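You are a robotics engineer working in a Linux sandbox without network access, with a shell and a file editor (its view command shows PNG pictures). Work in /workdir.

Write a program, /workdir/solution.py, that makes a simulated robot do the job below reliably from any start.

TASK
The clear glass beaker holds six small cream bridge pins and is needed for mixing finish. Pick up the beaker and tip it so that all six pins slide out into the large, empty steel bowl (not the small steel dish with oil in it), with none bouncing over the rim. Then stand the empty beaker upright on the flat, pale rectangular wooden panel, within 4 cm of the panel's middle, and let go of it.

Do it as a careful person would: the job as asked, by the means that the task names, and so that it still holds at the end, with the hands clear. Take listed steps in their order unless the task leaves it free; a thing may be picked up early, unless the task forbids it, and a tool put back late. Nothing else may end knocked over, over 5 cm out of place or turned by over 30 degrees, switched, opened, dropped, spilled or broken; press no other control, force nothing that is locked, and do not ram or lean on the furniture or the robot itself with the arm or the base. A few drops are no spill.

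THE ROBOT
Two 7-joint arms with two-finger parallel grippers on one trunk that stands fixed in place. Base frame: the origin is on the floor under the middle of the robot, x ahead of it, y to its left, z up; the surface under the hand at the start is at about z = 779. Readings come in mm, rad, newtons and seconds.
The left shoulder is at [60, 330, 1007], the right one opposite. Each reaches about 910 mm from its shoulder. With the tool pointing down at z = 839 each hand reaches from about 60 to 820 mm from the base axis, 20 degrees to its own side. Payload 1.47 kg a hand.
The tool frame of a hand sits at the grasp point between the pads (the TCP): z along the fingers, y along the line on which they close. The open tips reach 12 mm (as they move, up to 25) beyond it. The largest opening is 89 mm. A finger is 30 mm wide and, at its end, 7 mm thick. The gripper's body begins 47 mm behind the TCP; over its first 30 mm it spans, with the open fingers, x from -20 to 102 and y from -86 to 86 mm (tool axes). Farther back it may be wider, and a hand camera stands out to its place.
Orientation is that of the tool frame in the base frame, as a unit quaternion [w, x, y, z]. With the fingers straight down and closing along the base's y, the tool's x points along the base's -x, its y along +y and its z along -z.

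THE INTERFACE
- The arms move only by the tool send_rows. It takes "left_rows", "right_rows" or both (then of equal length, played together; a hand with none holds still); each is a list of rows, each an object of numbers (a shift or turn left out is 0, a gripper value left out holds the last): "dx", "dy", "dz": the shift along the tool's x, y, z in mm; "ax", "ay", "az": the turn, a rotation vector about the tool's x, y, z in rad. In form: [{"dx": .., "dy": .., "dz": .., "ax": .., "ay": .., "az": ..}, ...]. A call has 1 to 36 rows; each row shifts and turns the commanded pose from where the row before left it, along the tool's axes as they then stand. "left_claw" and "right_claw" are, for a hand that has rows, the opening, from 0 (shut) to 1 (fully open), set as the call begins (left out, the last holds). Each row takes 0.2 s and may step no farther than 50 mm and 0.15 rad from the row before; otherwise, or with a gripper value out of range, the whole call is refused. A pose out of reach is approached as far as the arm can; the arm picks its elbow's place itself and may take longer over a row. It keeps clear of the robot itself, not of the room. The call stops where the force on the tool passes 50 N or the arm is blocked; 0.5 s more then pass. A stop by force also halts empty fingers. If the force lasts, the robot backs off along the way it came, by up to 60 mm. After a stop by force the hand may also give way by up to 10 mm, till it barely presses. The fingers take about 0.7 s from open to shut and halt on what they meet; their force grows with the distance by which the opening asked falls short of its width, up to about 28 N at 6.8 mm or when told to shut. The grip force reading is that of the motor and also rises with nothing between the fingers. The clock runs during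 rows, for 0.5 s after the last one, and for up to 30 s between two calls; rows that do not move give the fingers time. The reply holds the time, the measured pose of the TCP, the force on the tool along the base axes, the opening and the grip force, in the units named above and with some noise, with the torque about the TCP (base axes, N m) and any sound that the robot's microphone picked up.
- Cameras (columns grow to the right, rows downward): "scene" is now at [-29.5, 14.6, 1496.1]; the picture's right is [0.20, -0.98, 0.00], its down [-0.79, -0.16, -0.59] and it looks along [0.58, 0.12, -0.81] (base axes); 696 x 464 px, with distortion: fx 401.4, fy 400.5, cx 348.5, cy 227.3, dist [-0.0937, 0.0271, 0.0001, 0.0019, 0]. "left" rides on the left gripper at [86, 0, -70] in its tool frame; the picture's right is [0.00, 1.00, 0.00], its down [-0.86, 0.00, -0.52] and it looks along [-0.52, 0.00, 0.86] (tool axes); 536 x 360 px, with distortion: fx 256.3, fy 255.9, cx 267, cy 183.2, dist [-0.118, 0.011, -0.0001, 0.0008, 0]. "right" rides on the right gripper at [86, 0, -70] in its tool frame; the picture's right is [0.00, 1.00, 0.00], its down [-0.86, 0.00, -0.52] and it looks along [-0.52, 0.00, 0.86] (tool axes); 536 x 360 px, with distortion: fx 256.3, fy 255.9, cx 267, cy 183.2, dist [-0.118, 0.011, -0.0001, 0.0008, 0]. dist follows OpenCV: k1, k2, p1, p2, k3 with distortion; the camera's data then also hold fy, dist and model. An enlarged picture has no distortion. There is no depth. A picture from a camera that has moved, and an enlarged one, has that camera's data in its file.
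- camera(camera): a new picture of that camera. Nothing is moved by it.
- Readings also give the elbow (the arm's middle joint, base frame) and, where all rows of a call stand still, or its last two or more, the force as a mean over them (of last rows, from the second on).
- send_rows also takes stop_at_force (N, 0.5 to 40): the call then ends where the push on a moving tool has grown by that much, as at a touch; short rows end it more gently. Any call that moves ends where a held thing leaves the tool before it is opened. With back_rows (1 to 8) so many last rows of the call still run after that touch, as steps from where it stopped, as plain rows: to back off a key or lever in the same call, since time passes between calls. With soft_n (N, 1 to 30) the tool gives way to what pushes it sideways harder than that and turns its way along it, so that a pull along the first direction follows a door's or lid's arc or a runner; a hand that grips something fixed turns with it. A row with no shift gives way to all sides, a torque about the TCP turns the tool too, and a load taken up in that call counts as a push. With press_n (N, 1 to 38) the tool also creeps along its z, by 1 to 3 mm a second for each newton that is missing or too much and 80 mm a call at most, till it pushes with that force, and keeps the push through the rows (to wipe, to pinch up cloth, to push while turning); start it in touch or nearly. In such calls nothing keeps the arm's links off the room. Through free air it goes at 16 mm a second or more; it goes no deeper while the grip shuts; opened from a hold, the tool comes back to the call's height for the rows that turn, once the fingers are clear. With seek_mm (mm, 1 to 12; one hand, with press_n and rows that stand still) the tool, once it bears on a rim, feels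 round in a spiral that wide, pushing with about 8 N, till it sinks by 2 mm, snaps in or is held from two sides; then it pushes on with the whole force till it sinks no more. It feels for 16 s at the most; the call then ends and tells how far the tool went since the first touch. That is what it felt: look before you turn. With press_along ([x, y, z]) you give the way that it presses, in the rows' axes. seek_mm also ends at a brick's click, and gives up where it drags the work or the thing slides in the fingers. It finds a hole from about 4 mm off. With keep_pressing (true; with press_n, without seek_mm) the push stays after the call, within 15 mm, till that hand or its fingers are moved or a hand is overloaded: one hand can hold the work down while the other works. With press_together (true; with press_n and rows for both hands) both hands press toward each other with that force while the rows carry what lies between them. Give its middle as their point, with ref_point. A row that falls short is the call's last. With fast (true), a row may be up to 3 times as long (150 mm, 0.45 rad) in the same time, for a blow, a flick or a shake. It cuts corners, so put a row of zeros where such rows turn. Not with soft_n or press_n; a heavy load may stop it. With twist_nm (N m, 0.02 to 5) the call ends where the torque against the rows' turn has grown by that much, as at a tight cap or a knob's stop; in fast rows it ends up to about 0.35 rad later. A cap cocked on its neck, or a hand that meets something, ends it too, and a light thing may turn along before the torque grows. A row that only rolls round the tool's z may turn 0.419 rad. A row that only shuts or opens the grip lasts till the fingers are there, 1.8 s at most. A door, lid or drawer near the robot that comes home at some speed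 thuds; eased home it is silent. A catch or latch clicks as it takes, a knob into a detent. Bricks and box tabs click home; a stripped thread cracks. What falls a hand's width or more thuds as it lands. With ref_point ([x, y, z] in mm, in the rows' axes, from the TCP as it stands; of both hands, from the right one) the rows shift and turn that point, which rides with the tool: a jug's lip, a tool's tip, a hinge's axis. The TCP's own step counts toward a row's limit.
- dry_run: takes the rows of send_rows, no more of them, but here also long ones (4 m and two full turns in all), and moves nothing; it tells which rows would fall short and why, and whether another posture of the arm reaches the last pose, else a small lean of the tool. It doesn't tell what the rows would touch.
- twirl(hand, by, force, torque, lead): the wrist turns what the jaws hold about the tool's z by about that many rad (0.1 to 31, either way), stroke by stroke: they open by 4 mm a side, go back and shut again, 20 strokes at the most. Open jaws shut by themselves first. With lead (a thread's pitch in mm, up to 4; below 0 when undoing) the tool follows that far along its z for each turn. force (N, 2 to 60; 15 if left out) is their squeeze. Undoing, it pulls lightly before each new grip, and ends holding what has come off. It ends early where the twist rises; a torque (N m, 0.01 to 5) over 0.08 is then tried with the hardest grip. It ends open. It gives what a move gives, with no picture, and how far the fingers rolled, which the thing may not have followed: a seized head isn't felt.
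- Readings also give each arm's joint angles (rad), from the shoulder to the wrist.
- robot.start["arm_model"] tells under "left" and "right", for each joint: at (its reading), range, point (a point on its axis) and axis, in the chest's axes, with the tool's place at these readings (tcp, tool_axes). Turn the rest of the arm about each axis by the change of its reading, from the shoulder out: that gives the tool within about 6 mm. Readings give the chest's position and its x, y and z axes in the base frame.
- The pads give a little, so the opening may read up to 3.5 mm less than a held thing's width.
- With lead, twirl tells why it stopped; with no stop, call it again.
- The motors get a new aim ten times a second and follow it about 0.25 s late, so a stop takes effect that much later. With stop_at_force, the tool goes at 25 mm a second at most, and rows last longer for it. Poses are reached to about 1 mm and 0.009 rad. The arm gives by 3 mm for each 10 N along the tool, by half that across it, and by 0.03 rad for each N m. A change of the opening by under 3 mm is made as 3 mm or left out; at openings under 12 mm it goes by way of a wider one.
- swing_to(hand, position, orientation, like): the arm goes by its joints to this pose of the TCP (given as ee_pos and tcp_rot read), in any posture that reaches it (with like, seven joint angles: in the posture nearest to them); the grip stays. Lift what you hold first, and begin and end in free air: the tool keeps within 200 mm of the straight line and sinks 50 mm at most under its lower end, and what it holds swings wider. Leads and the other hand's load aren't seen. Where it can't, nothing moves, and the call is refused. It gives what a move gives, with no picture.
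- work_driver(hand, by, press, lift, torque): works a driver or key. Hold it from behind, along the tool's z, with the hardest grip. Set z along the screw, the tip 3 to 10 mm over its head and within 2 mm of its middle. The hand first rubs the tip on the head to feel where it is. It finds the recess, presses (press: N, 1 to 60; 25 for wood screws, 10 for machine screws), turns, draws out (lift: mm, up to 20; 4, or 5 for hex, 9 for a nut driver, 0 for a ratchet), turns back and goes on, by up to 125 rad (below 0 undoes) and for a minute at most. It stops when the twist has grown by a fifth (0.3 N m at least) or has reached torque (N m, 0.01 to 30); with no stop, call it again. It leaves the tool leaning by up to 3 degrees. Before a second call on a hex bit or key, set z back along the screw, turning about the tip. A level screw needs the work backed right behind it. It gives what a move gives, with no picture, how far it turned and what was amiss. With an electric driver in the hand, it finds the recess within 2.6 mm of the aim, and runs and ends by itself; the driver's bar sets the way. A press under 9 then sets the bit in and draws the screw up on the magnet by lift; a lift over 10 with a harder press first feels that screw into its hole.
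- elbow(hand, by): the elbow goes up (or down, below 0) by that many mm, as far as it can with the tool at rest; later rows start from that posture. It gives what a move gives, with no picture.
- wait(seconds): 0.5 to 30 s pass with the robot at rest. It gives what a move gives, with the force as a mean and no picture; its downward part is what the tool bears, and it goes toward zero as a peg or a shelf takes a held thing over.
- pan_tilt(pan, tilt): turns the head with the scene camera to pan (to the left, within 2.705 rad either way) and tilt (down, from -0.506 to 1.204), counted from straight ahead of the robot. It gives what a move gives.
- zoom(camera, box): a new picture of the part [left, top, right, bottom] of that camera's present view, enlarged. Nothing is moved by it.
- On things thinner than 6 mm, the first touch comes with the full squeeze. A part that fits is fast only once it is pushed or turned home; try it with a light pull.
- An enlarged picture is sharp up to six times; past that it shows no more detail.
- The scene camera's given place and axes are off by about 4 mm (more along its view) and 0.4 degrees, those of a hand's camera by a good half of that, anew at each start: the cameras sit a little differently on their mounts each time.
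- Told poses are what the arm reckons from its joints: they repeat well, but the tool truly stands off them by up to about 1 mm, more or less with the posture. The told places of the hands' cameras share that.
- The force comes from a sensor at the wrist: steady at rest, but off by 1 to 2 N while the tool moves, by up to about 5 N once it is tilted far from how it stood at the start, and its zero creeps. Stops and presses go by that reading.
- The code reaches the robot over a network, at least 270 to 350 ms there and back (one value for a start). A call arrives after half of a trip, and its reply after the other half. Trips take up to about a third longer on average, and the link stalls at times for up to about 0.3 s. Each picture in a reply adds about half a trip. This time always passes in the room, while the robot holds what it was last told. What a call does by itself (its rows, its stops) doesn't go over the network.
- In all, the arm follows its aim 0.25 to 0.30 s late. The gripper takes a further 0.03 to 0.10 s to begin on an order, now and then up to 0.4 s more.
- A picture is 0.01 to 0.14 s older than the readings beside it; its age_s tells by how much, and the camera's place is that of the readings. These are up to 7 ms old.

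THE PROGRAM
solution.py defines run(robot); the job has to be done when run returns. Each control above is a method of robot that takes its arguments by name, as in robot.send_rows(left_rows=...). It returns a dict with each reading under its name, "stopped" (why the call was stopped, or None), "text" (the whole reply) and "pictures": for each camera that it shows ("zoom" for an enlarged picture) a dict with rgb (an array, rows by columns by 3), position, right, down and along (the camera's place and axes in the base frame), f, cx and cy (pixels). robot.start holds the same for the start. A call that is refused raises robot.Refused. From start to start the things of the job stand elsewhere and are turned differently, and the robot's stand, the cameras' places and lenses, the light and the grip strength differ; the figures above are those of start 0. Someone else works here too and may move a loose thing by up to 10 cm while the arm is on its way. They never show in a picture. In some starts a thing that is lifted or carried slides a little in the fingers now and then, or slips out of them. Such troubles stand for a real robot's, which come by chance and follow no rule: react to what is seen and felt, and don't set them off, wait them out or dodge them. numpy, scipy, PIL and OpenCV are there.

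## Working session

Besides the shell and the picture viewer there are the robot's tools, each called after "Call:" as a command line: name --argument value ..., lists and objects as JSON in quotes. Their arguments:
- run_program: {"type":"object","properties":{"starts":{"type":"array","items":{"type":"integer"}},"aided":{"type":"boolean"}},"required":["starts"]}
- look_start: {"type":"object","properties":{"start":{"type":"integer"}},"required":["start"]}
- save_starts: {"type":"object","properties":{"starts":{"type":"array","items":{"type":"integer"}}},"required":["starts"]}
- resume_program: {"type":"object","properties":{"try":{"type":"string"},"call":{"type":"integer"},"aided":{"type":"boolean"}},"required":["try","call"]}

Start 0 reads:
time: 0.0
left_ee_pos: [360.9, 152.5, 1138.6]
left_tcp_rot: [-0.002, -0.001, 1.0, 0.001]
left_contact_force: [0.0, 0.0, 0.0]
left_wrist_torque: [0.0, 0.0, 0.0]
left_opening: 88.8
left_finger_force: 0.0
left_joint angles: [1.031, -0.436, -0.363, 1.936, -0.15, 1.621, -2.447]
left_elbow: [34.9, 408.1, 1292.9]
right_ee_pos: [361.7, -149.8, 1129.1]
right_tcp_rot: [0.0, 0.0, 1.0, 0.0]
right_contact_force: [0.0, 0.0, 0.0]
right_wrist_torque: [0.0, 0.0, 0.0]
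right_opening: 88.8
right_finger_force: 0.0
right_joint angles: [1.073, -0.447, -0.393, 1.967, -0.168, 1.592, -2.429]
right_elbow: [37.8, -413.1, 1292.0]
chest position: [-0.1, 0.0, 1007.2]
chest axes: [[1.0, -0.0002, 0.0], [0.0002, 1.0, 0.0], [0.0, 0.0, 1.0]]
head pan, tilt: [0.199, 0.941]
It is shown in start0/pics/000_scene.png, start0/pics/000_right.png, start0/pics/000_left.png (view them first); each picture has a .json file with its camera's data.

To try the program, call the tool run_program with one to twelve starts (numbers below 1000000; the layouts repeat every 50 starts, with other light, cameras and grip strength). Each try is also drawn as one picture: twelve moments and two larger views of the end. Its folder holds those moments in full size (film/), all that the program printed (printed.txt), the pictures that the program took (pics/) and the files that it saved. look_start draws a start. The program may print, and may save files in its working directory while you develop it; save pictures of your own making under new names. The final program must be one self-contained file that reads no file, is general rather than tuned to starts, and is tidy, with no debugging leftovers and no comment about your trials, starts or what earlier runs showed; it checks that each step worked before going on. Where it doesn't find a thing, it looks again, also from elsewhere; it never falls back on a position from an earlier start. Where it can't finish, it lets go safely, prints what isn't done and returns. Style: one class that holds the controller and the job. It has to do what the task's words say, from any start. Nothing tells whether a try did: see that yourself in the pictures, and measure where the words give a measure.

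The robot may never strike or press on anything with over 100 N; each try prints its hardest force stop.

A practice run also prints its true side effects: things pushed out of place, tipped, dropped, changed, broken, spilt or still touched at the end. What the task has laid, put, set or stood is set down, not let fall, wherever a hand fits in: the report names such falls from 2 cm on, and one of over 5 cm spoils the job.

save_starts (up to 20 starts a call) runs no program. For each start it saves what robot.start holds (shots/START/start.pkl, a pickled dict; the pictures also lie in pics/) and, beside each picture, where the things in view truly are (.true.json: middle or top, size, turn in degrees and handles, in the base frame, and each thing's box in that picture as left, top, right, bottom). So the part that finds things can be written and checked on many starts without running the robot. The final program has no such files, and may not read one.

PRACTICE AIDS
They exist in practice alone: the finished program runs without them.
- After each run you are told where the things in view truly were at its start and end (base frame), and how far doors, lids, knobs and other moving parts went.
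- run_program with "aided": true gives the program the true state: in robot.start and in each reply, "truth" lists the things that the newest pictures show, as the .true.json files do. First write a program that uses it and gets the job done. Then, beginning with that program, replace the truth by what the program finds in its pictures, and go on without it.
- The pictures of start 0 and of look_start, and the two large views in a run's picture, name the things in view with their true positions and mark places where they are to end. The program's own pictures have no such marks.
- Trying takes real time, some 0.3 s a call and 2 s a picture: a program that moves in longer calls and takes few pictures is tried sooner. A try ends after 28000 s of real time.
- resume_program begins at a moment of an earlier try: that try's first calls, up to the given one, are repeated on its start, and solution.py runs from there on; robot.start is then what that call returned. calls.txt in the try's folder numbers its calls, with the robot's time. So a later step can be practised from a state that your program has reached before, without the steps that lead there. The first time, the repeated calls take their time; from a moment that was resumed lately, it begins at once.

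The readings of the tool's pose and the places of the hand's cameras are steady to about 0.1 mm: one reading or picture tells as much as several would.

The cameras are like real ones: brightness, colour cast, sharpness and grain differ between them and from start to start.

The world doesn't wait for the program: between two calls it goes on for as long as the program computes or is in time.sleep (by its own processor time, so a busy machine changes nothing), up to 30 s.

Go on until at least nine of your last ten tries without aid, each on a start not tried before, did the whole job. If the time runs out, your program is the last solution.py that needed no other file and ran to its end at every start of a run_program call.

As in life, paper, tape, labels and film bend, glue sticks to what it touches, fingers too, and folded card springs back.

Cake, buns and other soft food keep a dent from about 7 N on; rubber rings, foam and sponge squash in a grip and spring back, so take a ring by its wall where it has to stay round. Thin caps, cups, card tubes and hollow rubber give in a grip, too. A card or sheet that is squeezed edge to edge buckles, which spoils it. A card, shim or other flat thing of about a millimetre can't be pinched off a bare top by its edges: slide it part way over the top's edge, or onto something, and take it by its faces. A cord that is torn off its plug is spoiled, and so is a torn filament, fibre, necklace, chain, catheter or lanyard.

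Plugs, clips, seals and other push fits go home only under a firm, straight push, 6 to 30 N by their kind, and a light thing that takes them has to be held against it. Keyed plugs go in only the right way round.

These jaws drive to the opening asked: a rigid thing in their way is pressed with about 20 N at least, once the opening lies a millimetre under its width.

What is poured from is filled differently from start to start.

```bash
cd /workdir && ls -laR . | head -50 && cat start0/pics/*.json && nproc && free -g && python3 -c "import cv2, scipy, numpy; print(cv2.__version__, scipy.__version__, numpy.__version__)"
```

```text
.:
total 16
drwxr-xr-x  4 agent agent 4096 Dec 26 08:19 .
drwxr-xr-x 22 root  root  4096 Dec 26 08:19 ..
drwxr-xr-x  2 agent agent 4096 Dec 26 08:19 pics
drwxr-xr-x  3 agent agent 4096 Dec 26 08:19 start0

./pics:
total 8
drwxr-xr-x 2 agent agent 4096 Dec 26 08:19 .
drwxr-xr-x 4 agent agent 4096 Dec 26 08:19 ..

./start0:
total 12
drwxr-xr-x 3 agent agent 4096 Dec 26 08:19 .
drwxr-xr-x 4 agent agent 4096 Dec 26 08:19 ..
drwxr-xr-x 2 agent agent 4096 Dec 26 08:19 pics

./start0/pics:
total 908
drwxr-xr-x 2 agent agent   4096 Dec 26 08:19 .
drwxr-xr-x 3 agent agent   4096 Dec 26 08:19 ..
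-rw-r--r-- 1 agent agent    270 Jan  1  1970 000_left.json
-rw-r--r-- 1 agent agent 245094 Jan  1  1970 000_left.png
-rw-r--r-- 1 agent agent    272 Jan  1  1970 000_right.json
-rw-r--r-- 1 agent agent 224993 Jan  1  1970 000_right.png
-rw-r--r-- 1 agent agent    273 Jan  1  1970 000_scene.json
-rw-r--r-- 1 agent agent 437030 Jan  1  1970 000_scene.png
{"position": [275.3, 152.4, 1209.5], "right": [-0.0021, 1.0, 0.0014], "down": [0.8565, 0.0011, 0.5163], "along": [0.5163, 0.0023, -0.8565], "f": 256.3, "cx": 267.0, "cy": 183.2, "fy": 255.9, "dist": [-0.118, 0.011, -0.0001, 0.0008, 0], "model": "radial", "age_s": 0.023}{"position": [276.1, -149.3, 1199.0], "right": [0.0001, 1.0, -0.0014], "down": [0.8548, 0.0006, 0.5189], "along": [0.5189, -0.0013, -0.8548], "f": 256.3, "cx": 267.0, "cy": 183.2, "fy": 255.9, "dist": [-0.118, 0.011, -0.0001, 0.0008, 0], "model": "radial", "age_s": 0.021}{"position": [-29.5, 14.6, 1496.1], "right": [0.1982, -0.9802, 0.0], "down": [-0.7919, -0.1601, -0.5893], "along": [0.5776, 0.1168, -0.8079], "f": 401.4, "cx": 348.5, "cy": 227.3, "fy": 400.5, "dist": [-0.0937, 0.0271, 0.0001, 0.0019, 0], "model": "radial", "age_s": 0.035}2
               total        used        free      shared  buff/cache   available
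Mem:               3           0           3           0           0           3
Swap:              0           0           0
4.12.0 1.16.1 2.3.5
```

View /workdir/start0/pics/000_scene.png

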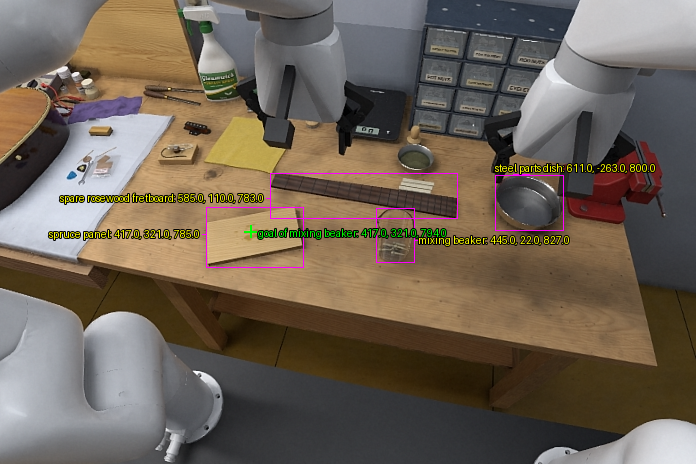

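View /workdir/start0/pics/000_left.png

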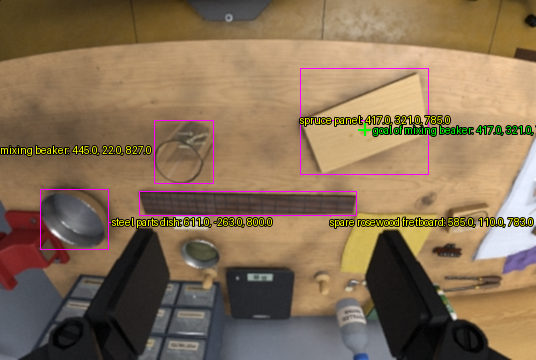

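View /workdir/start0/pics/000_right.png

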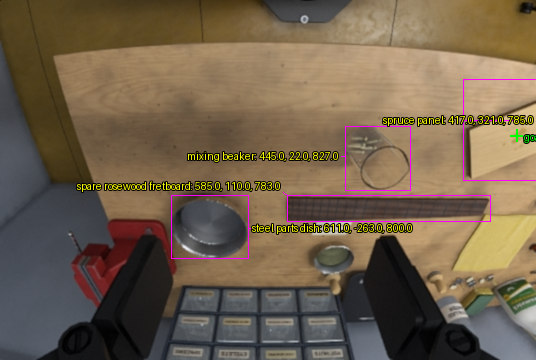

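Call:
save_starts --starts '[0,1,2,3,4,5,6,7,8,9,10,11,12,13,14,15,16,17,18,19]'

```text
shots/0: start.pkl, pics/000_scene.true.json, pics/000_right.true.json, pics/000_left.true.json
shots/1: start.pkl, pics/000_scene.true.json, pics/000_right.true.json, pics/000_left.true.json
shots/2: start.pkl, pics/000_scene.true.json, pics/000_right.true.json, pics/000_left.true.json
shots/3: start.pkl, pics/000_scene.true.json, pics/000_right.true.json, pics/000_left.true.json
shots/4: start.pkl, pics/000_scene.true.json, pics/000_right.true.json, pics/000_left.true.json
shots/5: start.pkl, pics/000_scene.true.json, pics/000_right.true.json, pics/000_left.true.json
shots/6: start.pkl, pics/000_scene.true.json, pics/000_right.true.json, pics/000_left.true.json
shots/7: start.pkl, pics/000_scene.true.json, pics/000_right.true.json, pics/000_left.true.json
shots/8: start.pkl, pics/000_scene.true.json, pics/000_right.true.json, pics/000_left.true.json
shots/9: start.pkl, pics/000_scene.true.json, pics/000_right.true.json, pics/000_left.true.json
shots/10: start.pkl, pics/000_scene.true.json, pics/000_right.true.json, pics/000_left.true.json
shots/11: start.pkl, pics/000_scene.true.json, pics/000_right.true.json, pics/000_left.true.json
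shots/12: start.pkl, pics/000_scene.true.json, pics/000_right.true.json, pics/000_left.true.json
shots/13: start.pkl, pics/000_scene.true.json, pics/000_right.true.json, pics/000_left.true.json
shots/14: start.pkl, pics/000_scene.true.json, pics/000_right.true.json, pics/000_left.true.json
shots/15: start.pkl, pics/000_scene.true.json, pics/000_right.true.json, pics/000_left.true.json
shots/16: start.pkl, pics/000_scene.true.json, pics/000_right.true.json, pics/000_left.true.json
shots/17: start.pkl, pics/000_scene.true.json, pics/000_right.true.json, pics/000_left.true.json
shots/18: start.pkl, pics/000_scene.true.json, pics/000_right.true.json, pics/000_left.true.json
shots/19: start.pkl, pics/000_scene.true.json, pics/000_right.true.json, pics/000_left.true.json
```

```bash
cd /workdir && ls shots/0 shots/0/pics && cat shots/0/pics/000_scene.true.json && python3 -c "
import pickle, pprint
d=pickle.load(open('shots/0/start.pkl','rb'))
for k,v in d.items():
    if k=='pictures':
        for c,p in v.items():
            print(c,{a:(b if a!='rgb' else b.shape) for a,b in p.items()})
    else: print(k, v)
"
```

```text
shots/0:
pics
start.pkl

shots/0/pics:
000_left.json
000_left.png
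000_left.true.json
000_right.json
000_right.png
000_right.true.json
000_scene.json
000_scene.png
000_scene.true.json
{"time_s": 0.0, "things": [{"name": "mixing beaker", "centre": [445.0, 22.0, 827.0], "size": [75.0, 71.0, 95.0], "yaw": -90.0, "tilt": 0, "foot_top_z": [779.0, 874.0], "box": [376, 208, 414, 262]}, {"name": "steel parts dish", "centre": [611.0, -263.0, 800.0], "size": [150.0, 146.0, 42.0], "yaw": 150.0, "tilt": 0, "foot_top_z": [779.0, 821.0], "box": [495, 175, 563, 230]}, {"name": "spruce panel", "centre": [417.0, 321.0, 785.0], "size": [200.0, 110.0, 12.0], "yaw": 115.0, "tilt": 0, "foot_top_z": [779.0, 791.0], "box": [206, 207, 303, 267]}, {"name": "spare rosewood fretboard", "centre": [585.0, 110.0, 783.0], "size": [440.0, 58.0, 8.0], "yaw": -90.0, "tilt": 0, "foot_top_z": [779.0, 787.0], "box": [270, 173, 457, 218]}]}stopped None
text time: 0.0
left_ee_pos: [360.9, 152.5, 1138.6]
left_tcp_rot: [-0.002, -0.001, 1.0, 0.001]
left_contact_force: [0.0, 0.0, 0.0]
left_wrist_torque: [0.0, 0.0, 0.0]
left_opening: 88.8
left_finger_force: 0.0
left_joint angles: [1.031, -0.436, -0.363, 1.936, -0.15, 1.621, -2.447]
left_elbow: [34.9, 408.1, 1292.9]
right_ee_pos: [361.7, -149.8, 1129.1]
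right_tcp_rot: [0.0, 0.0, 1.0, 0.0]
right_contact_force: [0.0, 0.0, 0.0]
right_wrist_torque: [0.0, 0.0, 0.0]
right_opening: 88.8
right_finger_force: 0.0
right_joint angles: [1.073, -0.447, -0.393, 1.967, -0.168, 1.592, -2.429]
right_elbow: [37.8, -413.1, 1292.0]
chest position: [-0.1, 0.0, 1007.2]
chest axes: [[1.0, -0.0002, 0.0], [0.0002, 1.0, 0.0], [0.0, 0.0, 1.0]]
head pan, tilt: [0.199, 0.941]
time 0.0
left_ee_pos [360.9, 152.5, 1138.6]
left_tcp_rot [-0.002, -0.001, 1.0, 0.001]
left_contact_force [0.0, 0.0, 0.0]
left_wrist_torque [0.0, 0.0, 0.0]
left_opening 88.8
left_finger_force 0.0
left_joint angles [1.031, -0.436, -0.363, 1.936, -0.15, 1.621, -2.447]
left_elbow [34.9, 408.1, 1292.9]
right_ee_pos [361.7, -149.8, 1129.1]
right_tcp_rot [0.0, 0.0, 1.0, 0.0]
right_contact_force [0.0, 0.0, 0.0]
right_wrist_torque [0.0, 0.0, 0.0]
right_opening 88.8
right_finger_force 0.0
right_joint angles [1.073, -0.447, -0.393, 1.967, -0.168, 1.592, -2.429]
right_elbow [37.8, -413.1, 1292.0]
chest position [-0.1, 0.0, 1007.2]
chest axes [[1.0, -0.0002, 0.0], [0.0002, 1.0, 0.0], [0.0, 0.0, 1.0]]
head pan, tilt [0.199, 0.941]
scene {'position': array([ -29.5,   14.6, 1496.1]), 'right': array([ 0.1982, -0.9802,  0.    ]), 'down': array([-0.7919, -0.1601, -0.5893]), 'along': array([ 0.5776,  0.1168, -0.8079]), 'f': 401.4, 'cx': 348.5, 'cy': 227.3, 'fy': 400.5, 'dist': array([-0.0937,  0.0271,  0.0001,  0.0019,  0.    ]), 'model': 'radial', 'age_s': 0.035, 'rgb': (464, 696, 3)}
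right {'position': array([ 276.1, -149.3, 1199. ]), 'right': array([ 1.0e-04,  1.0e+00, -1.4e-03]), 'down': array([8.548e-01, 6.000e-04, 5.189e-01]), 'along': array([ 0.5189, -0.0013, -0.8548]), 'f': 256.3, 'cx': 267.0, 'cy': 183.2, 'fy': 255.9, 'dist': array([-1.18e-01,  1.10e-02, -1.00e-04,  8.00e-04,  0.00e+00]), 'model': 'radial', 'age_s': 0.021, 'rgb': (360, 536, 3)}
left {'position': array([ 275.3,  152.4, 1209.5]), 'right': array([-0.0021,  1.    ,  0.0014]), 'down': array([0.8565, 0.0011, 0.5163]), 'along': array([ 0.5163,  0.0023, -0.8565]), 'f': 256.3, 'cx': 267.0, 'cy': 183.2, 'fy': 255.9, 'dist': array([-1.18e-01,  1.10e-02, -1.00e-04,  8.00e-04,  0.00e+00]), 'model': 'radial', 'age_s': 0.023, 'rgb': (360, 536, 3)}
arm_model {'left': {'at': [1.03114, -0.43651, -0.36285, 1.93505, -0.1508, 1.62106, -2.4466], 'range': [[-3.05433, 3.05433], [-2.02458, 2.05949], [-3.05433, 3.05433], [-0.05236, 3.15905], [-3.05433, 3.05433], [-1.65806, 3.10669], [-3.05433, 3.05433]], 'point': [[60.0, 330.0, 0.0], [60.0, 330.0, 0.0], [-3.7, 436.3, 265.5], [35.2, 407.7, 286.3], [303.2, 200.5, 378.8], [303.2, 200.5, 378.8], [361.4, 152.2, 281.5]], 'axis': [[0.0, 0.0, -1.0], [0.8579, 0.5139, 0.0], [0.2173, -0.3627, -0.9062], [0.6366, 0.7564, -0.1501], [-0.7688, 0.6378, -0.0465], [0.6385, 0.7696, 0.0], [0.0029, -0.0024, 1.0]], 'slides': [False, False, False, False, False, False, False], 'tcp': [361.0, 152.5, 131.7], 'tool_axes': [[-1.0, -0.0024, 0.0028], [-0.0024, 1.0, 0.0024], [-0.0029, 0.0024, -1.0]]}, 'right': {'at': [1.07373, -0.44768, -0.39252, 1.96646, -0.16685, 1.59209, -2.4288], 'range': [[-3.05433, 3.05433], [-2.02458, 2.05949], [-3.05433, 3.05433], [-0.05236, 3.15905], [-3.05433, 3.05433], [-1.65806, 3.10669], [-3.05433, 3.05433]], 'point': [[60.0, -330.0, 0.0], [60.0, -330.0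, 0.0], [-0.5, -441.5, 264.1], [38.0, -412.6, 285.1], [304.2, -199.5, 368.9], [304.2, -199.5, 368.9], [361.8, -149.8, 272.0]], 'axis': [[0.0, 0.0, 1.0], [-0.879, 0.4768, 0.0], [-0.2064, -0.3805, 0.9015], [-0.6477, 0.7437, 0.1656], [0.7563, 0.6538, 0.0216], [-0.654, 0.7565, -0.0005], [0.0006, -0.0001, -1.0]], 'slides': [False, False, False, False, False, False, False], 'tcp': [361.9, -149.8, 122.2], 'tool_axes': [[-1.0, 0.0, -0.0006], [0.0, 1.0, -0.0001], [0.0006, -0.0001, -1.0]]}}
```

Call:
save_starts --starts '[20,21,22,23,24,25,26,27,28,29,30,31,32,33,34,35,36,37,38,39]'

```text
shots/20: start.pkl, pics/000_scene.true.json, pics/000_right.true.json, pics/000_left.true.json
shots/21: start.pkl, pics/000_scene.true.json, pics/000_right.true.json, pics/000_left.true.json
shots/22: start.pkl, pics/000_scene.true.json, pics/000_right.true.json, pics/000_left.true.json
shots/23: start.pkl, pics/000_scene.true.json, pics/000_right.true.json, pics/000_left.true.json
shots/24: start.pkl, pics/000_scene.true.json, pics/000_right.true.json, pics/000_left.true.json
shots/25: start.pkl, pics/000_scene.true.json, pics/000_right.true.json, pics/000_left.true.json
shots/26: start.pkl, pics/000_scene.true.json, pics/000_right.true.json, pics/000_left.true.json
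shots/27: start.pkl, pics/000_scene.true.json, pics/000_right.true.json, pics/000_left.true.json
shots/28: start.pkl, pics/000_scene.true.json, pics/000_right.true.json, pics/000_left.true.json
shots/29: start.pkl, pics/000_scene.true.json, pics/000_right.true.json, pics/000_left.true.json
shots/30: start.pkl, pics/000_scene.true.json, pics/000_right.true.json, pics/000_left.true.json
shots/31: start.pkl, pics/000_scene.true.json, pics/000_right.true.json, pics/000_left.true.json
shots/32: start.pkl, pics/000_scene.true.json, pics/000_right.true.json, pics/000_left.true.json
shots/33: start.pkl, pics/000_scene.true.json, pics/000_right.true.json, pics/000_left.true.json
shots/34: start.pkl, pics/000_scene.true.json, pics/000_right.true.json, pics/000_left.true.json
shots/35: start.pkl, pics/000_scene.true.json, pics/000_right.true.json, pics/000_left.true.json
shots/36: start.pkl, pics/000_scene.true.json, pics/000_right.true.json, pics/000_left.true.json
shots/37: start.pkl, pics/000_scene.true.json, pics/000_right.true.json, pics/000_left.true.json
shots/38: start.pkl, pics/000_scene.true.json, pics/000_right.true.json, pics/000_left.true.json
shots/39: start.pkl, pics/000_scene.true.json, pics/000_right.true.json, pics/000_left.true.json
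```

```bash
cd /workdir && cat > tools_show.py <<'E'
import pickle, json, glob, numpy as np, sys
from PIL import Image
def load(s):
    d=pickle.load(open(f'shots/{s}/start.pkl','rb'))
    T={}
    for c in ['scene','left','right']:
        for t in json.load(open(f'shots/{s}/pics/000_{c}.true.json'))['things']:
            T[t['name']]=t
    return d,T
if __name__=='__main__':
    for s in range(20):
        d,T=load(s)
        print(s, d['left_ee_pos'], d['right_ee_pos'], d['head pan, tilt'], d['chest position'])
        for n,t in T.items(): print('    ',n,t['centre'],t['size'],t['yaw'],t['foot_top_z'])
E
python3 tools_show.py
python3 - <<'E'
from PIL import Image
import numpy as np
for k in range(4):
    W=Image.new('RGB',(696*2,464*2))
    for i in range(4):
        W.paste(Image.open(f'/workdir/shots/{k*4+i}/pics/000_scene.png'),((i%2)*696,(i//2)*464))
    W.save(f'/workdir/pics/m{k}.png')
E
```

```text
0 [360.9, 152.5, 1138.6] [361.7, -149.8, 1129.1] [0.199, 0.941] [-0.1, 0.0, 1007.2]
     mixing beaker [445.0, 22.0, 827.0] [75.0, 71.0, 95.0] -90.0 [779.0, 874.0]
     steel parts dish [611.0, -263.0, 800.0] [150.0, 146.0, 42.0] 150.0 [779.0, 821.0]
     spruce panel [417.0, 321.0, 785.0] [200.0, 110.0, 12.0] 115.0 [779.0, 791.0]
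     spare rosewood fretboard [585.0, 110.0, 783.0] [440.0, 58.0, 8.0] -90.0 [779.0, 787.0]
1 [367.5, 135.7, 1127.7] [354.2, -166.8, 1164.5] [-0.129, 0.944] [-0.0, 0.0, 1006.8]
     mixing beaker [495.0, -28.0, 827.0] [75.0, 71.0, 95.0] -90.0 [779.0, 874.0]
     steel parts dish [673.0, -296.0, 800.0] [150.0, 146.0, 42.0] 36.0 [779.0, 821.0]
     spruce panel [416.0, 203.0, 785.0] [200.0, 110.0, 12.0] -12.0 [779.0, 791.0]
     spare rosewood fretboard [635.0, 60.0, 783.0] [440.0, 58.0, 8.0] -90.0 [779.0, 787.0]
2 [346.8, 182.6, 1164.8] [359.9, -154.2, 1176.1] [0.066, 0.737] [-0.1, 0.0, 1006.9]
     mixing beaker [495.0, 22.0, 827.0] [75.0, 71.0, 95.0] -90.0 [779.0, 874.0]
     steel parts dish [724.0, -239.0, 800.0] [150.0, 146.0, 42.0] -115.0 [779.0, 821.0]
     spruce panel [472.0, 202.0, 785.0] [200.0, 110.0, 12.0] 159.0 [779.0, 791.0]
3 [369.7, 127.1, 1208.6] [360.8, -152.6, 1173.1] [-0.063, 0.831] [0.1, 0.1, 1006.9]
     mixing beaker [445.0, -28.0, 827.0] [75.0, 71.0, 95.0] -90.0 [779.0, 874.0]
     steel parts dish [576.0, -269.0, 800.0] [150.0, 146.0, 42.0] 71.0 [779.0, 821.0]
     spruce panel [428.0, 307.0, 785.0] [200.0, 110.0, 12.0] -76.0 [779.0, 791.0]
4 [346.9, 181.1, 1194.7] [364.4, -144.4, 1136.4] [0.082, 0.752] [-0.1, -0.0, 1006.9]
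     mixing beaker [495.0, 22.0, 827.0] [75.0, 71.0, 95.0] -90.0 [779.0, 874.0]
     steel parts dish [646.0, -227.0, 800.0] [150.0, 146.0, 42.0] -33.0 [779.0, 821.0]
     spruce panel [437.0, 299.0, 785.0] [200.0, 110.0, 12.0] -82.0 [779.0, 791.0]
5 [342.0, 191.4, 1201.0] [375.1, -111.8, 1149.1] [0.028, 1.028] [0.1, -0.0, 1007.0]
     mixing beaker [445.0, 22.0, 827.0] [75.0, 71.0, 95.0] -90.0 [779.0, 874.0]
     steel parts dish [614.0, -234.0, 800.0] [150.0, 146.0, 42.0] -39.0 [779.0, 821.0]
     spruce panel [463.0, 230.0, 785.0] [200.0, 110.0, 12.0] 99.0 [779.0, 791.0]
6 [396.9, 238.2, 1108.2] [372.0, -122.6, 1192.5] [0.309, 0.895] [0.0, -0.2, 1007.1]
     mixing beaker [495.0, 72.0, 827.0] [75.0, 71.0, 95.0] -90.0 [779.0, 874.0]
     steel parts dish [655.0, -188.0, 800.0] [150.0, 146.0, 42.0] -41.0 [779.0, 821.0]
     spruce panel [438.0, 348.0, 785.0] [200.0, 110.0, 12.0] -12.0 [779.0, 791.0]
     spare rosewood fretboard [635.0, 160.0, 783.0] [440.0, 58.0, 8.0] -90.0 [779.0, 787.0]
7 [370.4, 127.8, 1132.4] [342.7, -189.1, 1161.4] [-0.04, 1.007] [0.1, 0.1, 1007.1]
     mixing beaker [495.0, -28.0, 827.0] [75.0, 71.0, 95.0] -90.0 [779.0, 874.0]
     steel parts dish [714.0, -343.0, 800.0] [150.0, 146.0, 42.0] -149.0 [779.0, 821.0]
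     spruce panel [472.0, 156.0, 785.0] [200.0, 110.0, 12.0] -14.0 [779.0, 791.0]
     spare rosewood fretboard [635.0, 60.0, 783.0] [440.0, 58.0, 8.0] -90.0 [779.0, 787.0]
8 [318.3, -38.3, 1177.7] [345.7, -409.2, 1180.5] [-0.442, 0.965] [-0.1, 0.1, 1006.9]
     mixing beaker [436.0, -334.0, 827.0] [75.0, 71.0, 95.0] -135.0 [779.0, 874.0]
     steel parts dish [370.0, -665.0, 800.0] [150.0, 146.0, 42.0] 92.0 [779.0, 821.0]
     spruce panel [611.0, -65.0, 785.0] [200.0, 110.0, 12.0] 81.0 [779.0, 791.0]
9 [340.8, 192.3, 1118.1] [364.3, -144.2, 1124.1] [-0.052, 0.672] [-0.1, 0.3, 1007.1]
     mixing beaker [545.0, 22.0, 827.0] [75.0, 71.0, 95.0] -90.0 [779.0, 874.0]
     steel parts dish [774.0, -260.0, 800.0] [150.0, 146.0, 42.0] 61.0 [779.0, 821.0]
     spruce panel [498.0, 362.0, 785.0] [200.0, 110.0, 12.0] -37.0 [779.0, 791.0]
10 [375.0, 113.0, 1153.4] [346.9, -180.8, 1157.8] [-0.009, 0.799] [0.0, 0.1, 1007.1]
     mixing beaker [495.0, -28.0, 827.0] [75.0, 71.0, 95.0] -90.0 [779.0, 874.0]
     steel parts dish [705.0, -347.0, 800.0] [150.0, 146.0, 42.0] -105.0 [779.0, 821.0]
     spruce panel [465.0, 288.0, 785.0] [200.0, 110.0, 12.0] -110.0 [779.0, 791.0]
11 [354.5, 166.7, 1155.6] [357.7, -159.0, 1127.5] [-0.051, 1.016] [-0.1, -0.1, 1007.1]
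     mixing beaker [495.0, 22.0, 827.0] [75.0, 71.0, 95.0] -90.0 [779.0, 874.0]
     steel parts dish [610.0, -258.0, 800.0] [150.0, 146.0, 42.0] 0.0 [779.0, 821.0]
     spruce panel [396.0, 289.0, 785.0] [200.0, 110.0, 12.0] -97.0 [779.0, 791.0]
12 [383.6, 78.4, 1168.0] [354.9, -164.8, 1178.7] [0.136, 0.82] [0.1, -0.1, 1006.9]
     mixing beaker [495.0, -28.0, 827.0] [75.0, 71.0, 95.0] -90.0 [779.0, 874.0]
     steel parts dish [632.0, -306.0, 800.0] [150.0, 146.0, 42.0] 108.0 [779.0, 821.0]
     spruce panel [455.0, 169.0, 785.0] [200.0, 110.0, 12.0] -27.0 [779.0, 791.0]
13 [355.4, 164.6, 1170.3] [334.4, -203.2, 1162.3] [-0.335, 0.796] [0.1, -0.1, 1006.9]
     mixing beaker [545.0, 22.0, 827.0] [75.0, 71.0, 95.0] -90.0 [779.0, 874.0]
     steel parts dish [685.0, -290.0, 800.0] [150.0, 146.0, 42.0] -143.0 [779.0, 821.0]
     spruce panel [463.0, 167.0, 785.0] [200.0, 110.0, 12.0] -164.0 [779.0, 791.0]
14 [373.0, 118.7, 1205.6] [363.9, -144.1, 1152.1] [0.246, 0.878] [-0.0, -0.1, 1006.9]
     mixing beaker [545.0, -28.0, 827.0] [75.0, 71.0, 95.0] -90.0 [779.0, 874.0]
     steel parts dish [732.0, -255.0, 800.0] [150.0, 146.0, 42.0] -96.0 [779.0, 821.0]
     spruce panel [534.0, 171.0, 785.0] [200.0, 110.0, 12.0] -106.0 [779.0, 791.0]
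15 [345.5, 184.3, 1164.7] [349.0, -177.9, 1142.5] [0.033, 0.712] [-0.0, 0.1, 1007.1]
     mixing beaker [495.0, 22.0, 827.0] [75.0, 71.0, 95.0] -90.0 [779.0, 874.0]
     steel parts dish [702.0, -240.0, 800.0] [150.0, 146.0, 42.0] -43.0 [779.0, 821.0]
     spruce panel [511.0, 209.0, 785.0] [200.0, 110.0, 12.0] 100.0 [779.0, 791.0]
16 [371.8, 125.2, 1134.0] [348.1, -179.1, 1156.2] [0.182, 0.775] [-0.0, -0.0, 1007.0]
     mixing beaker [495.0, 22.0, 827.0] [75.0, 71.0, 95.0] -90.0 [779.0, 874.0]
     steel parts dish [674.0, -275.0, 800.0] [150.0, 146.0, 42.0] 54.0 [779.0, 821.0]
     spruce panel [429.0, 196.0, 785.0] [200.0, 110.0, 12.0] 77.0 [779.0, 791.0]
     spare rosewood fretboard [635.0, 110.0, 783.0] [440.0, 58.0, 8.0] -90.0 [779.0, 787.0]
17 [382.7, 261.0, 1106.6] [382.8, -83.3, 1156.1] [0.297, 0.805] [-0.1, -0.0, 1007.1]
     mixing beaker [495.0, 22.0, 827.0] [75.0, 71.0, 95.0] -90.0 [779.0, 874.0]
     steel parts dish [676.0, -225.0, 800.0] [150.0, 146.0, 42.0] 22.0 [779.0, 821.0]
     spruce panel [458.0, 394.0, 785.0] [200.0, 110.0, 12.0] -26.0 [779.0, 791.0]
     spare rosewood fretboard [635.0, 110.0, 783.0] [440.0, 58.0, 8.0] -90.0 [779.0, 787.0]
18 [381.1, 90.2, 1158.2] [333.3, -205.5, 1198.0] [-0.113, 0.792] [0.1, 0.1, 1007.0]
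     mixing beaker [495.0, -28.0, 827.0] [75.0, 71.0, 95.0] -90.0 [779.0, 874.0]
     steel parts dish [654.0, -285.0, 800.0] [150.0, 146.0, 42.0] -105.0 [779.0, 821.0]
     spruce panel [491.0, 144.0, 785.0] [200.0, 110.0, 12.0] 76.0 [779.0, 791.0]
19 [356.4, 161.9, 1194.3] [383.0, -82.4, 1208.0] [0.225, 0.929] [-0.0, -0.1, 1006.9]
     mixing beaker [495.0, 22.0, 827.0] [75.0, 71.0, 95.0] -90.0 [779.0, 874.0]
     steel parts dish [753.0, -224.0, 800.0] [150.0, 146.0, 42.0] 28.0 [779.0, 821.0]
     spruce panel [445.0, 356.0, 785.0] [200.0, 110.0, 12.0] -25.0 [779.0, 791.0]
```

View /workdir/pics/m0.png

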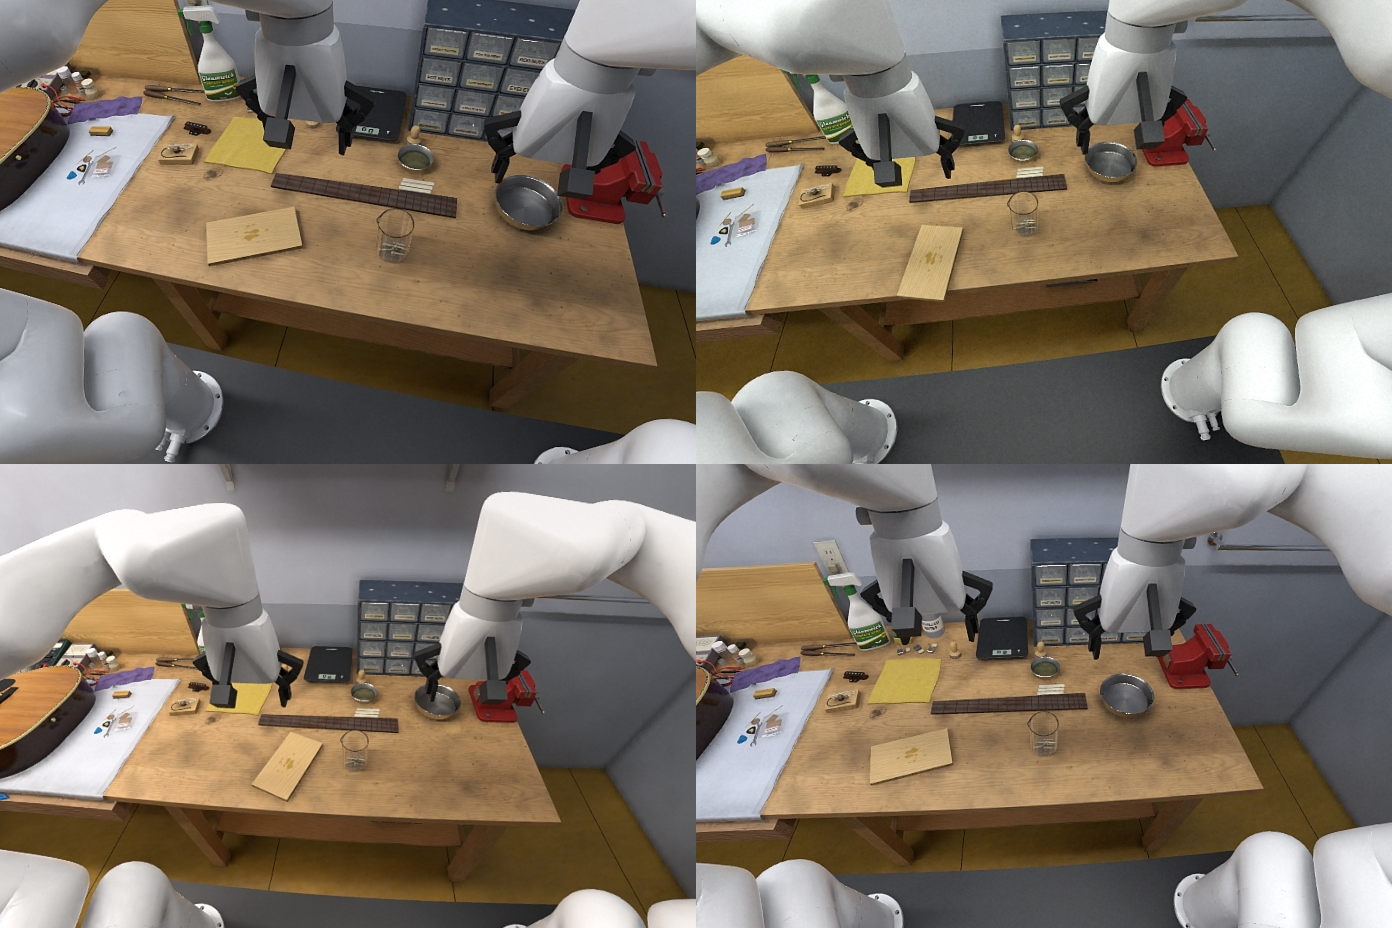

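View /workdir/pics/m2.png

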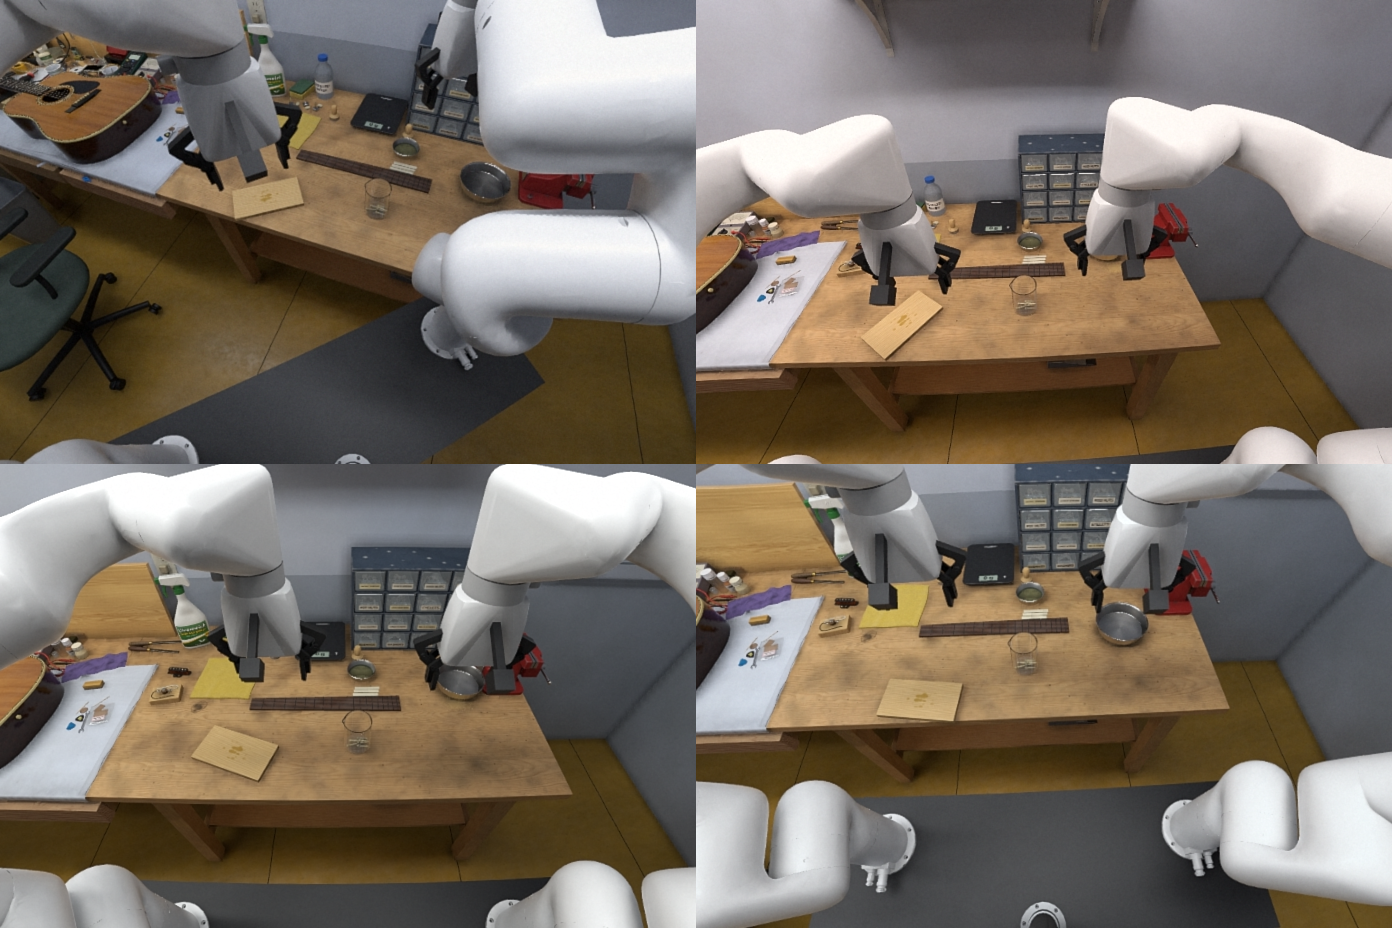

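```bash
cd /workdir && python3 - <<'E'
from tools_show import *
for s in range(40):
    d,T=load(s)
    g=lambda n:(T[n]['centre'][:2],T[n]['yaw']) if n in T else None
    print(s, [round(x) for x in d['left_ee_pos']], [round(x) for x in d['right_ee_pos']], g('mixing beaker'),g('steel parts dish'),g('spruce panel'), d['left_tcp_rot'], [n for n in T if n not in ('mixing beaker','steel parts dish','spruce panel')])
E
```

```text
0 [361, 152, 1139] [362, -150, 1129] ([445.0, 22.0], -90.0) ([611.0, -263.0], 150.0) ([417.0, 321.0], 115.0) [-0.002, -0.001, 1.0, 0.001] ['spare rosewood fretboard']
1 [368, 136, 1128] [354, -167, 1164] ([495.0, -28.0], -90.0) ([673.0, -296.0], 36.0) ([416.0, 203.0], -12.0) [0.0, 0.0, 1.0, 0.0] ['spare rosewood fretboard']
2 [347, 183, 1165] [360, -154, 1176] ([495.0, 22.0], -90.0) ([724.0, -239.0], -115.0) ([472.0, 202.0], 159.0) [0.001, 0.0, 1.0, 0.0] []
3 [370, 127, 1209] [361, -153, 1173] ([445.0, -28.0], -90.0) ([576.0, -269.0], 71.0) ([428.0, 307.0], -76.0) [-0.001, 0.002, 1.0, 0.001] []
4 [347, 181, 1195] [364, -144, 1136] ([495.0, 22.0], -90.0) ([646.0, -227.0], -33.0) ([437.0, 299.0], -82.0) [0.0, 0.0, 1.0, 0.0] []
5 [342, 191, 1201] [375, -112, 1149] ([445.0, 22.0], -90.0) ([614.0, -234.0], -39.0) ([463.0, 230.0], 99.0) [0.0, 0.001, 1.0, -0.001] []
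6 [397, 238, 1108] [372, -123, 1192] ([495.0, 72.0], -90.0) ([655.0, -188.0], -41.0) ([438.0, 348.0], -12.0) [0.0, 0.0, 1.0, -0.001] ['spare rosewood fretboard']
7 [370, 128, 1132] [343, -189, 1161] ([495.0, -28.0], -90.0) ([714.0, -343.0], -149.0) ([472.0, 156.0], -14.0) [0.0, 0.0, 1.0, 0.0] ['spare rosewood fretboard']
8 [318, -38, 1178] [346, -409, 1180] ([436.0, -334.0], -135.0) ([370.0, -665.0], 92.0) ([611.0, -65.0], 81.0) [0.0, -0.001, 1.0, 0.001] []
9 [341, 192, 1118] [364, -144, 1124] ([545.0, 22.0], -90.0) ([774.0, -260.0], 61.0) ([498.0, 362.0], -37.0) [0.001, 0.0, 1.0, 0.0] []
10 [375, 113, 1153] [347, -181, 1158] ([495.0, -28.0], -90.0) ([705.0, -347.0], -105.0) ([465.0, 288.0], -110.0) [0.0, 0.0, 1.0, 0.0] []
11 [354, 167, 1156] [358, -159, 1128] ([495.0, 22.0], -90.0) ([610.0, -258.0], 0.0) ([396.0, 289.0], -97.0) [0.0, 0.0, 1.0, 0.0] []
12 [384, 78, 1168] [355, -165, 1179] ([495.0, -28.0], -90.0) ([632.0, -306.0], 108.0) ([455.0, 169.0], -27.0) [0.001, 0.001, 1.0, -0.001] []
13 [355, 165, 1170] [334, -203, 1162] ([545.0, 22.0], -90.0) ([685.0, -290.0], -143.0) ([463.0, 167.0], -164.0) [0.0, 0.0, 1.0, 0.0] []
14 [373, 119, 1206] [364, -144, 1152] ([545.0, -28.0], -90.0) ([732.0, -255.0], -96.0) ([534.0, 171.0], -106.0) [0.0, 0.0, 1.0, 0.0] []
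15 [346, 184, 1165] [349, -178, 1142] ([495.0, 22.0], -90.0) ([702.0, -240.0], -43.0) ([511.0, 209.0], 100.0) [-0.001, 0.002, 1.0, 0.0] []
16 [372, 125, 1134] [348, -179, 1156] ([495.0, 22.0], -90.0) ([674.0, -275.0], 54.0) ([429.0, 196.0], 77.0) [0.0, -0.001, 1.0, -0.001] ['spare rosewood fretboard']
17 [383, 261, 1107] [383, -83, 1156] ([495.0, 22.0], -90.0) ([676.0, -225.0], 22.0) ([458.0, 394.0], -26.0) [0.0, 0.001, 1.0, 0.0] ['spare rosewood fretboard']
18 [381, 90, 1158] [333, -206, 1198] ([495.0, -28.0], -90.0) ([654.0, -285.0], -105.0) ([491.0, 144.0], 76.0) [0.0, 0.0, 1.0, 0.0] []
19 [356, 162, 1194] [383, -82, 1208] ([495.0, 22.0], -90.0) ([753.0, -224.0], 28.0) ([445.0, 356.0], -25.0) [0.0, 0.001, 1.0, -0.001] []
20 [373, 118, 1198] [362, -150, 1145] ([545.0, 22.0], -90.0) ([759.0, -294.0], 158.0) ([480.0, 220.0], 156.0) [0.0, 0.001, 1.0, 0.0] []
21 [355, 166, 1144] [356, -164, 1191] ([345.0, -28.0], -90.0) ([656.0, -282.0], -89.0) ([282.0, 261.0], -87.0) [0.0, 0.0, 1.0, 0.0] ['bridge pin', 'spare rosewood fretboard']
22 [384, -75, 1104] [383, -522, 1206] ([401.0, -370.0], -135.0) ([364.0, -745.0], 166.0) ([518.0, -236.0], 85.0) [0.0, 0.0, 1.0, 0.0] ['bridge pin', 'cover screw bag', 'saddle screw bag', 'rod nut bag', 'top second small parts cabinet drawer', 'top left small parts cabinet drawer', 'lock washer bag', 'top third small parts cabinet drawer', 'pot nut bag', 'eyelet bag', 'odd screw bag', 'bone saddle blank']
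23 [361, 153, 1130] [347, -182, 1192] ([495.0, 22.0], -90.0) ([611.0, -231.0], 92.0) ([510.0, 188.0], -75.0) [-0.001, -0.001, 1.0, 0.0] ['spare rosewood fretboard']
24 [363, 149, 1164] [361, -154, 1116] ([545.0, 22.0], -90.0) ([724.0, -280.0], 38.0) ([491.0, 365.0], 102.0) [0.0, 0.001, 1.0, 0.0] []
25 [354, 167, 1155] [367, -135, 1195] ([495.0, -28.0], -90.0) ([706.0, -335.0], 50.0) ([427.0, 341.0], -161.0) [-0.001, -0.001, 1.0, 0.0] []
26 [349, 178, 1130] [370, -130, 1147] ([445.0, 22.0], -90.0) ([603.0, -251.0], -109.0) ([441.0, 281.0], -124.0) [0.0, 0.0, 1.0, -0.001] ['spare rosewood fretboard']
27 [344, 188, 1160] [374, -117, 1202] ([495.0, 22.0], -90.0) ([633.0, -314.0], 0.0) ([449.0, 327.0], 43.0) [0.0, 0.0, 1.0, 0.0] []
28 [352, 172, 1195] [383, -80, 1151] ([495.0, 22.0], -90.0) ([683.0, -234.0], 52.0) ([482.0, 370.0], -138.0) [0.0, 0.0, 1.0, 0.0] []
29 [365, 143, 1204] [362, -150, 1135] ([545.0, 72.0], -90.0) ([769.0, -234.0], -109.0) ([511.0, 236.0], -103.0) [0.0, 0.0, 1.0, -0.001] []
30 [362, 151, 1108] [357, -161, 1134] ([545.0, -28.0], -90.0) ([669.0, -305.0], -165.0) ([504.0, 251.0], 10.0) [0.001, 0.0, 1.0, -0.001] []
31 [368, 134, 1124] [370, -128, 1108] ([495.0, 72.0], -90.0) ([801.0, -233.0], -179.0) ([497.0, 231.0], -93.0) [0.0, 0.0, 1.0, 0.0] ['spare rosewood fretboard']
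32 [354, 168, 1156] [378, -104, 1117] ([495.0, 72.0], -90.0) ([731.0, -216.0], -180.0) ([434.0, 380.0], -164.0) [0.0, 0.001, 1.0, -0.001] []
33 [407, 220, 1127] [365, -144, 1144] ([545.0, 72.0], -90.0) ([713.0, -211.0], -38.0) ([526.0, 348.0], -10.0) [0.0, 0.0, 1.0, 0.0] ['spare rosewood fretboard']
34 [377, 269, 1140] [457, -72, 1155] ([445.0, 72.0], -90.0) ([599.0, -211.0], -90.0) ([437.0, 397.0], -117.0) [0.002, 0.0, 1.0, 0.001] ['bridge pin', 'bone saddle blank', 'spare rosewood fretboard', 'cover screw bag']
35 [365, 140, 1156] [358, -157, 1119] ([495.0, -28.0], -90.0) ([631.0, -287.0], 163.0) ([462.0, 161.0], 130.0) [-0.001, 0.001, 1.0, 0.0] []
36 [388, -55, 1082] [393, -472, 1192] ([401.0, -370.0], -135.0) ([427.0, -764.0], -53.0) ([616.0, -112.0], 108.0) [0.0, 0.0, 1.0, 0.0] ['bridge pin', 'saddle screw bag', 'cover screw bag', 'bone saddle blank', 'top left small parts cabinet drawer', 'top second small parts cabinet drawer', 'rod nut bag', 'pot nut bag', 'spare rosewood fretboard', 'lock washer bag']
37 [368, 129, 1182] [365, -142, 1181] ([445.0, -28.0], -90.0) ([683.0, -310.0], 32.0) ([377.0, 307.0], 26.0) [0.0, 0.002, 1.0, 0.0] ['bridge pin']
38 [385, 73, 1140] [375, -272, 1128] ([395.0, -78.0], -90.0) ([691.0, -300.0], -177.0) ([308.0, 181.0], -64.0) [0.0, 0.0, 1.0, 0.0] ['bridge pin', 'spare rosewood fretboard', 'bone saddle blank']
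39 [350, 176, 1208] [371, -127, 1104] ([495.0, 72.0], -90.0) ([677.0, -257.0], 171.0) ([459.0, 435.0], 141.0) [-0.001, -0.001, 1.0, 0.0] []
```

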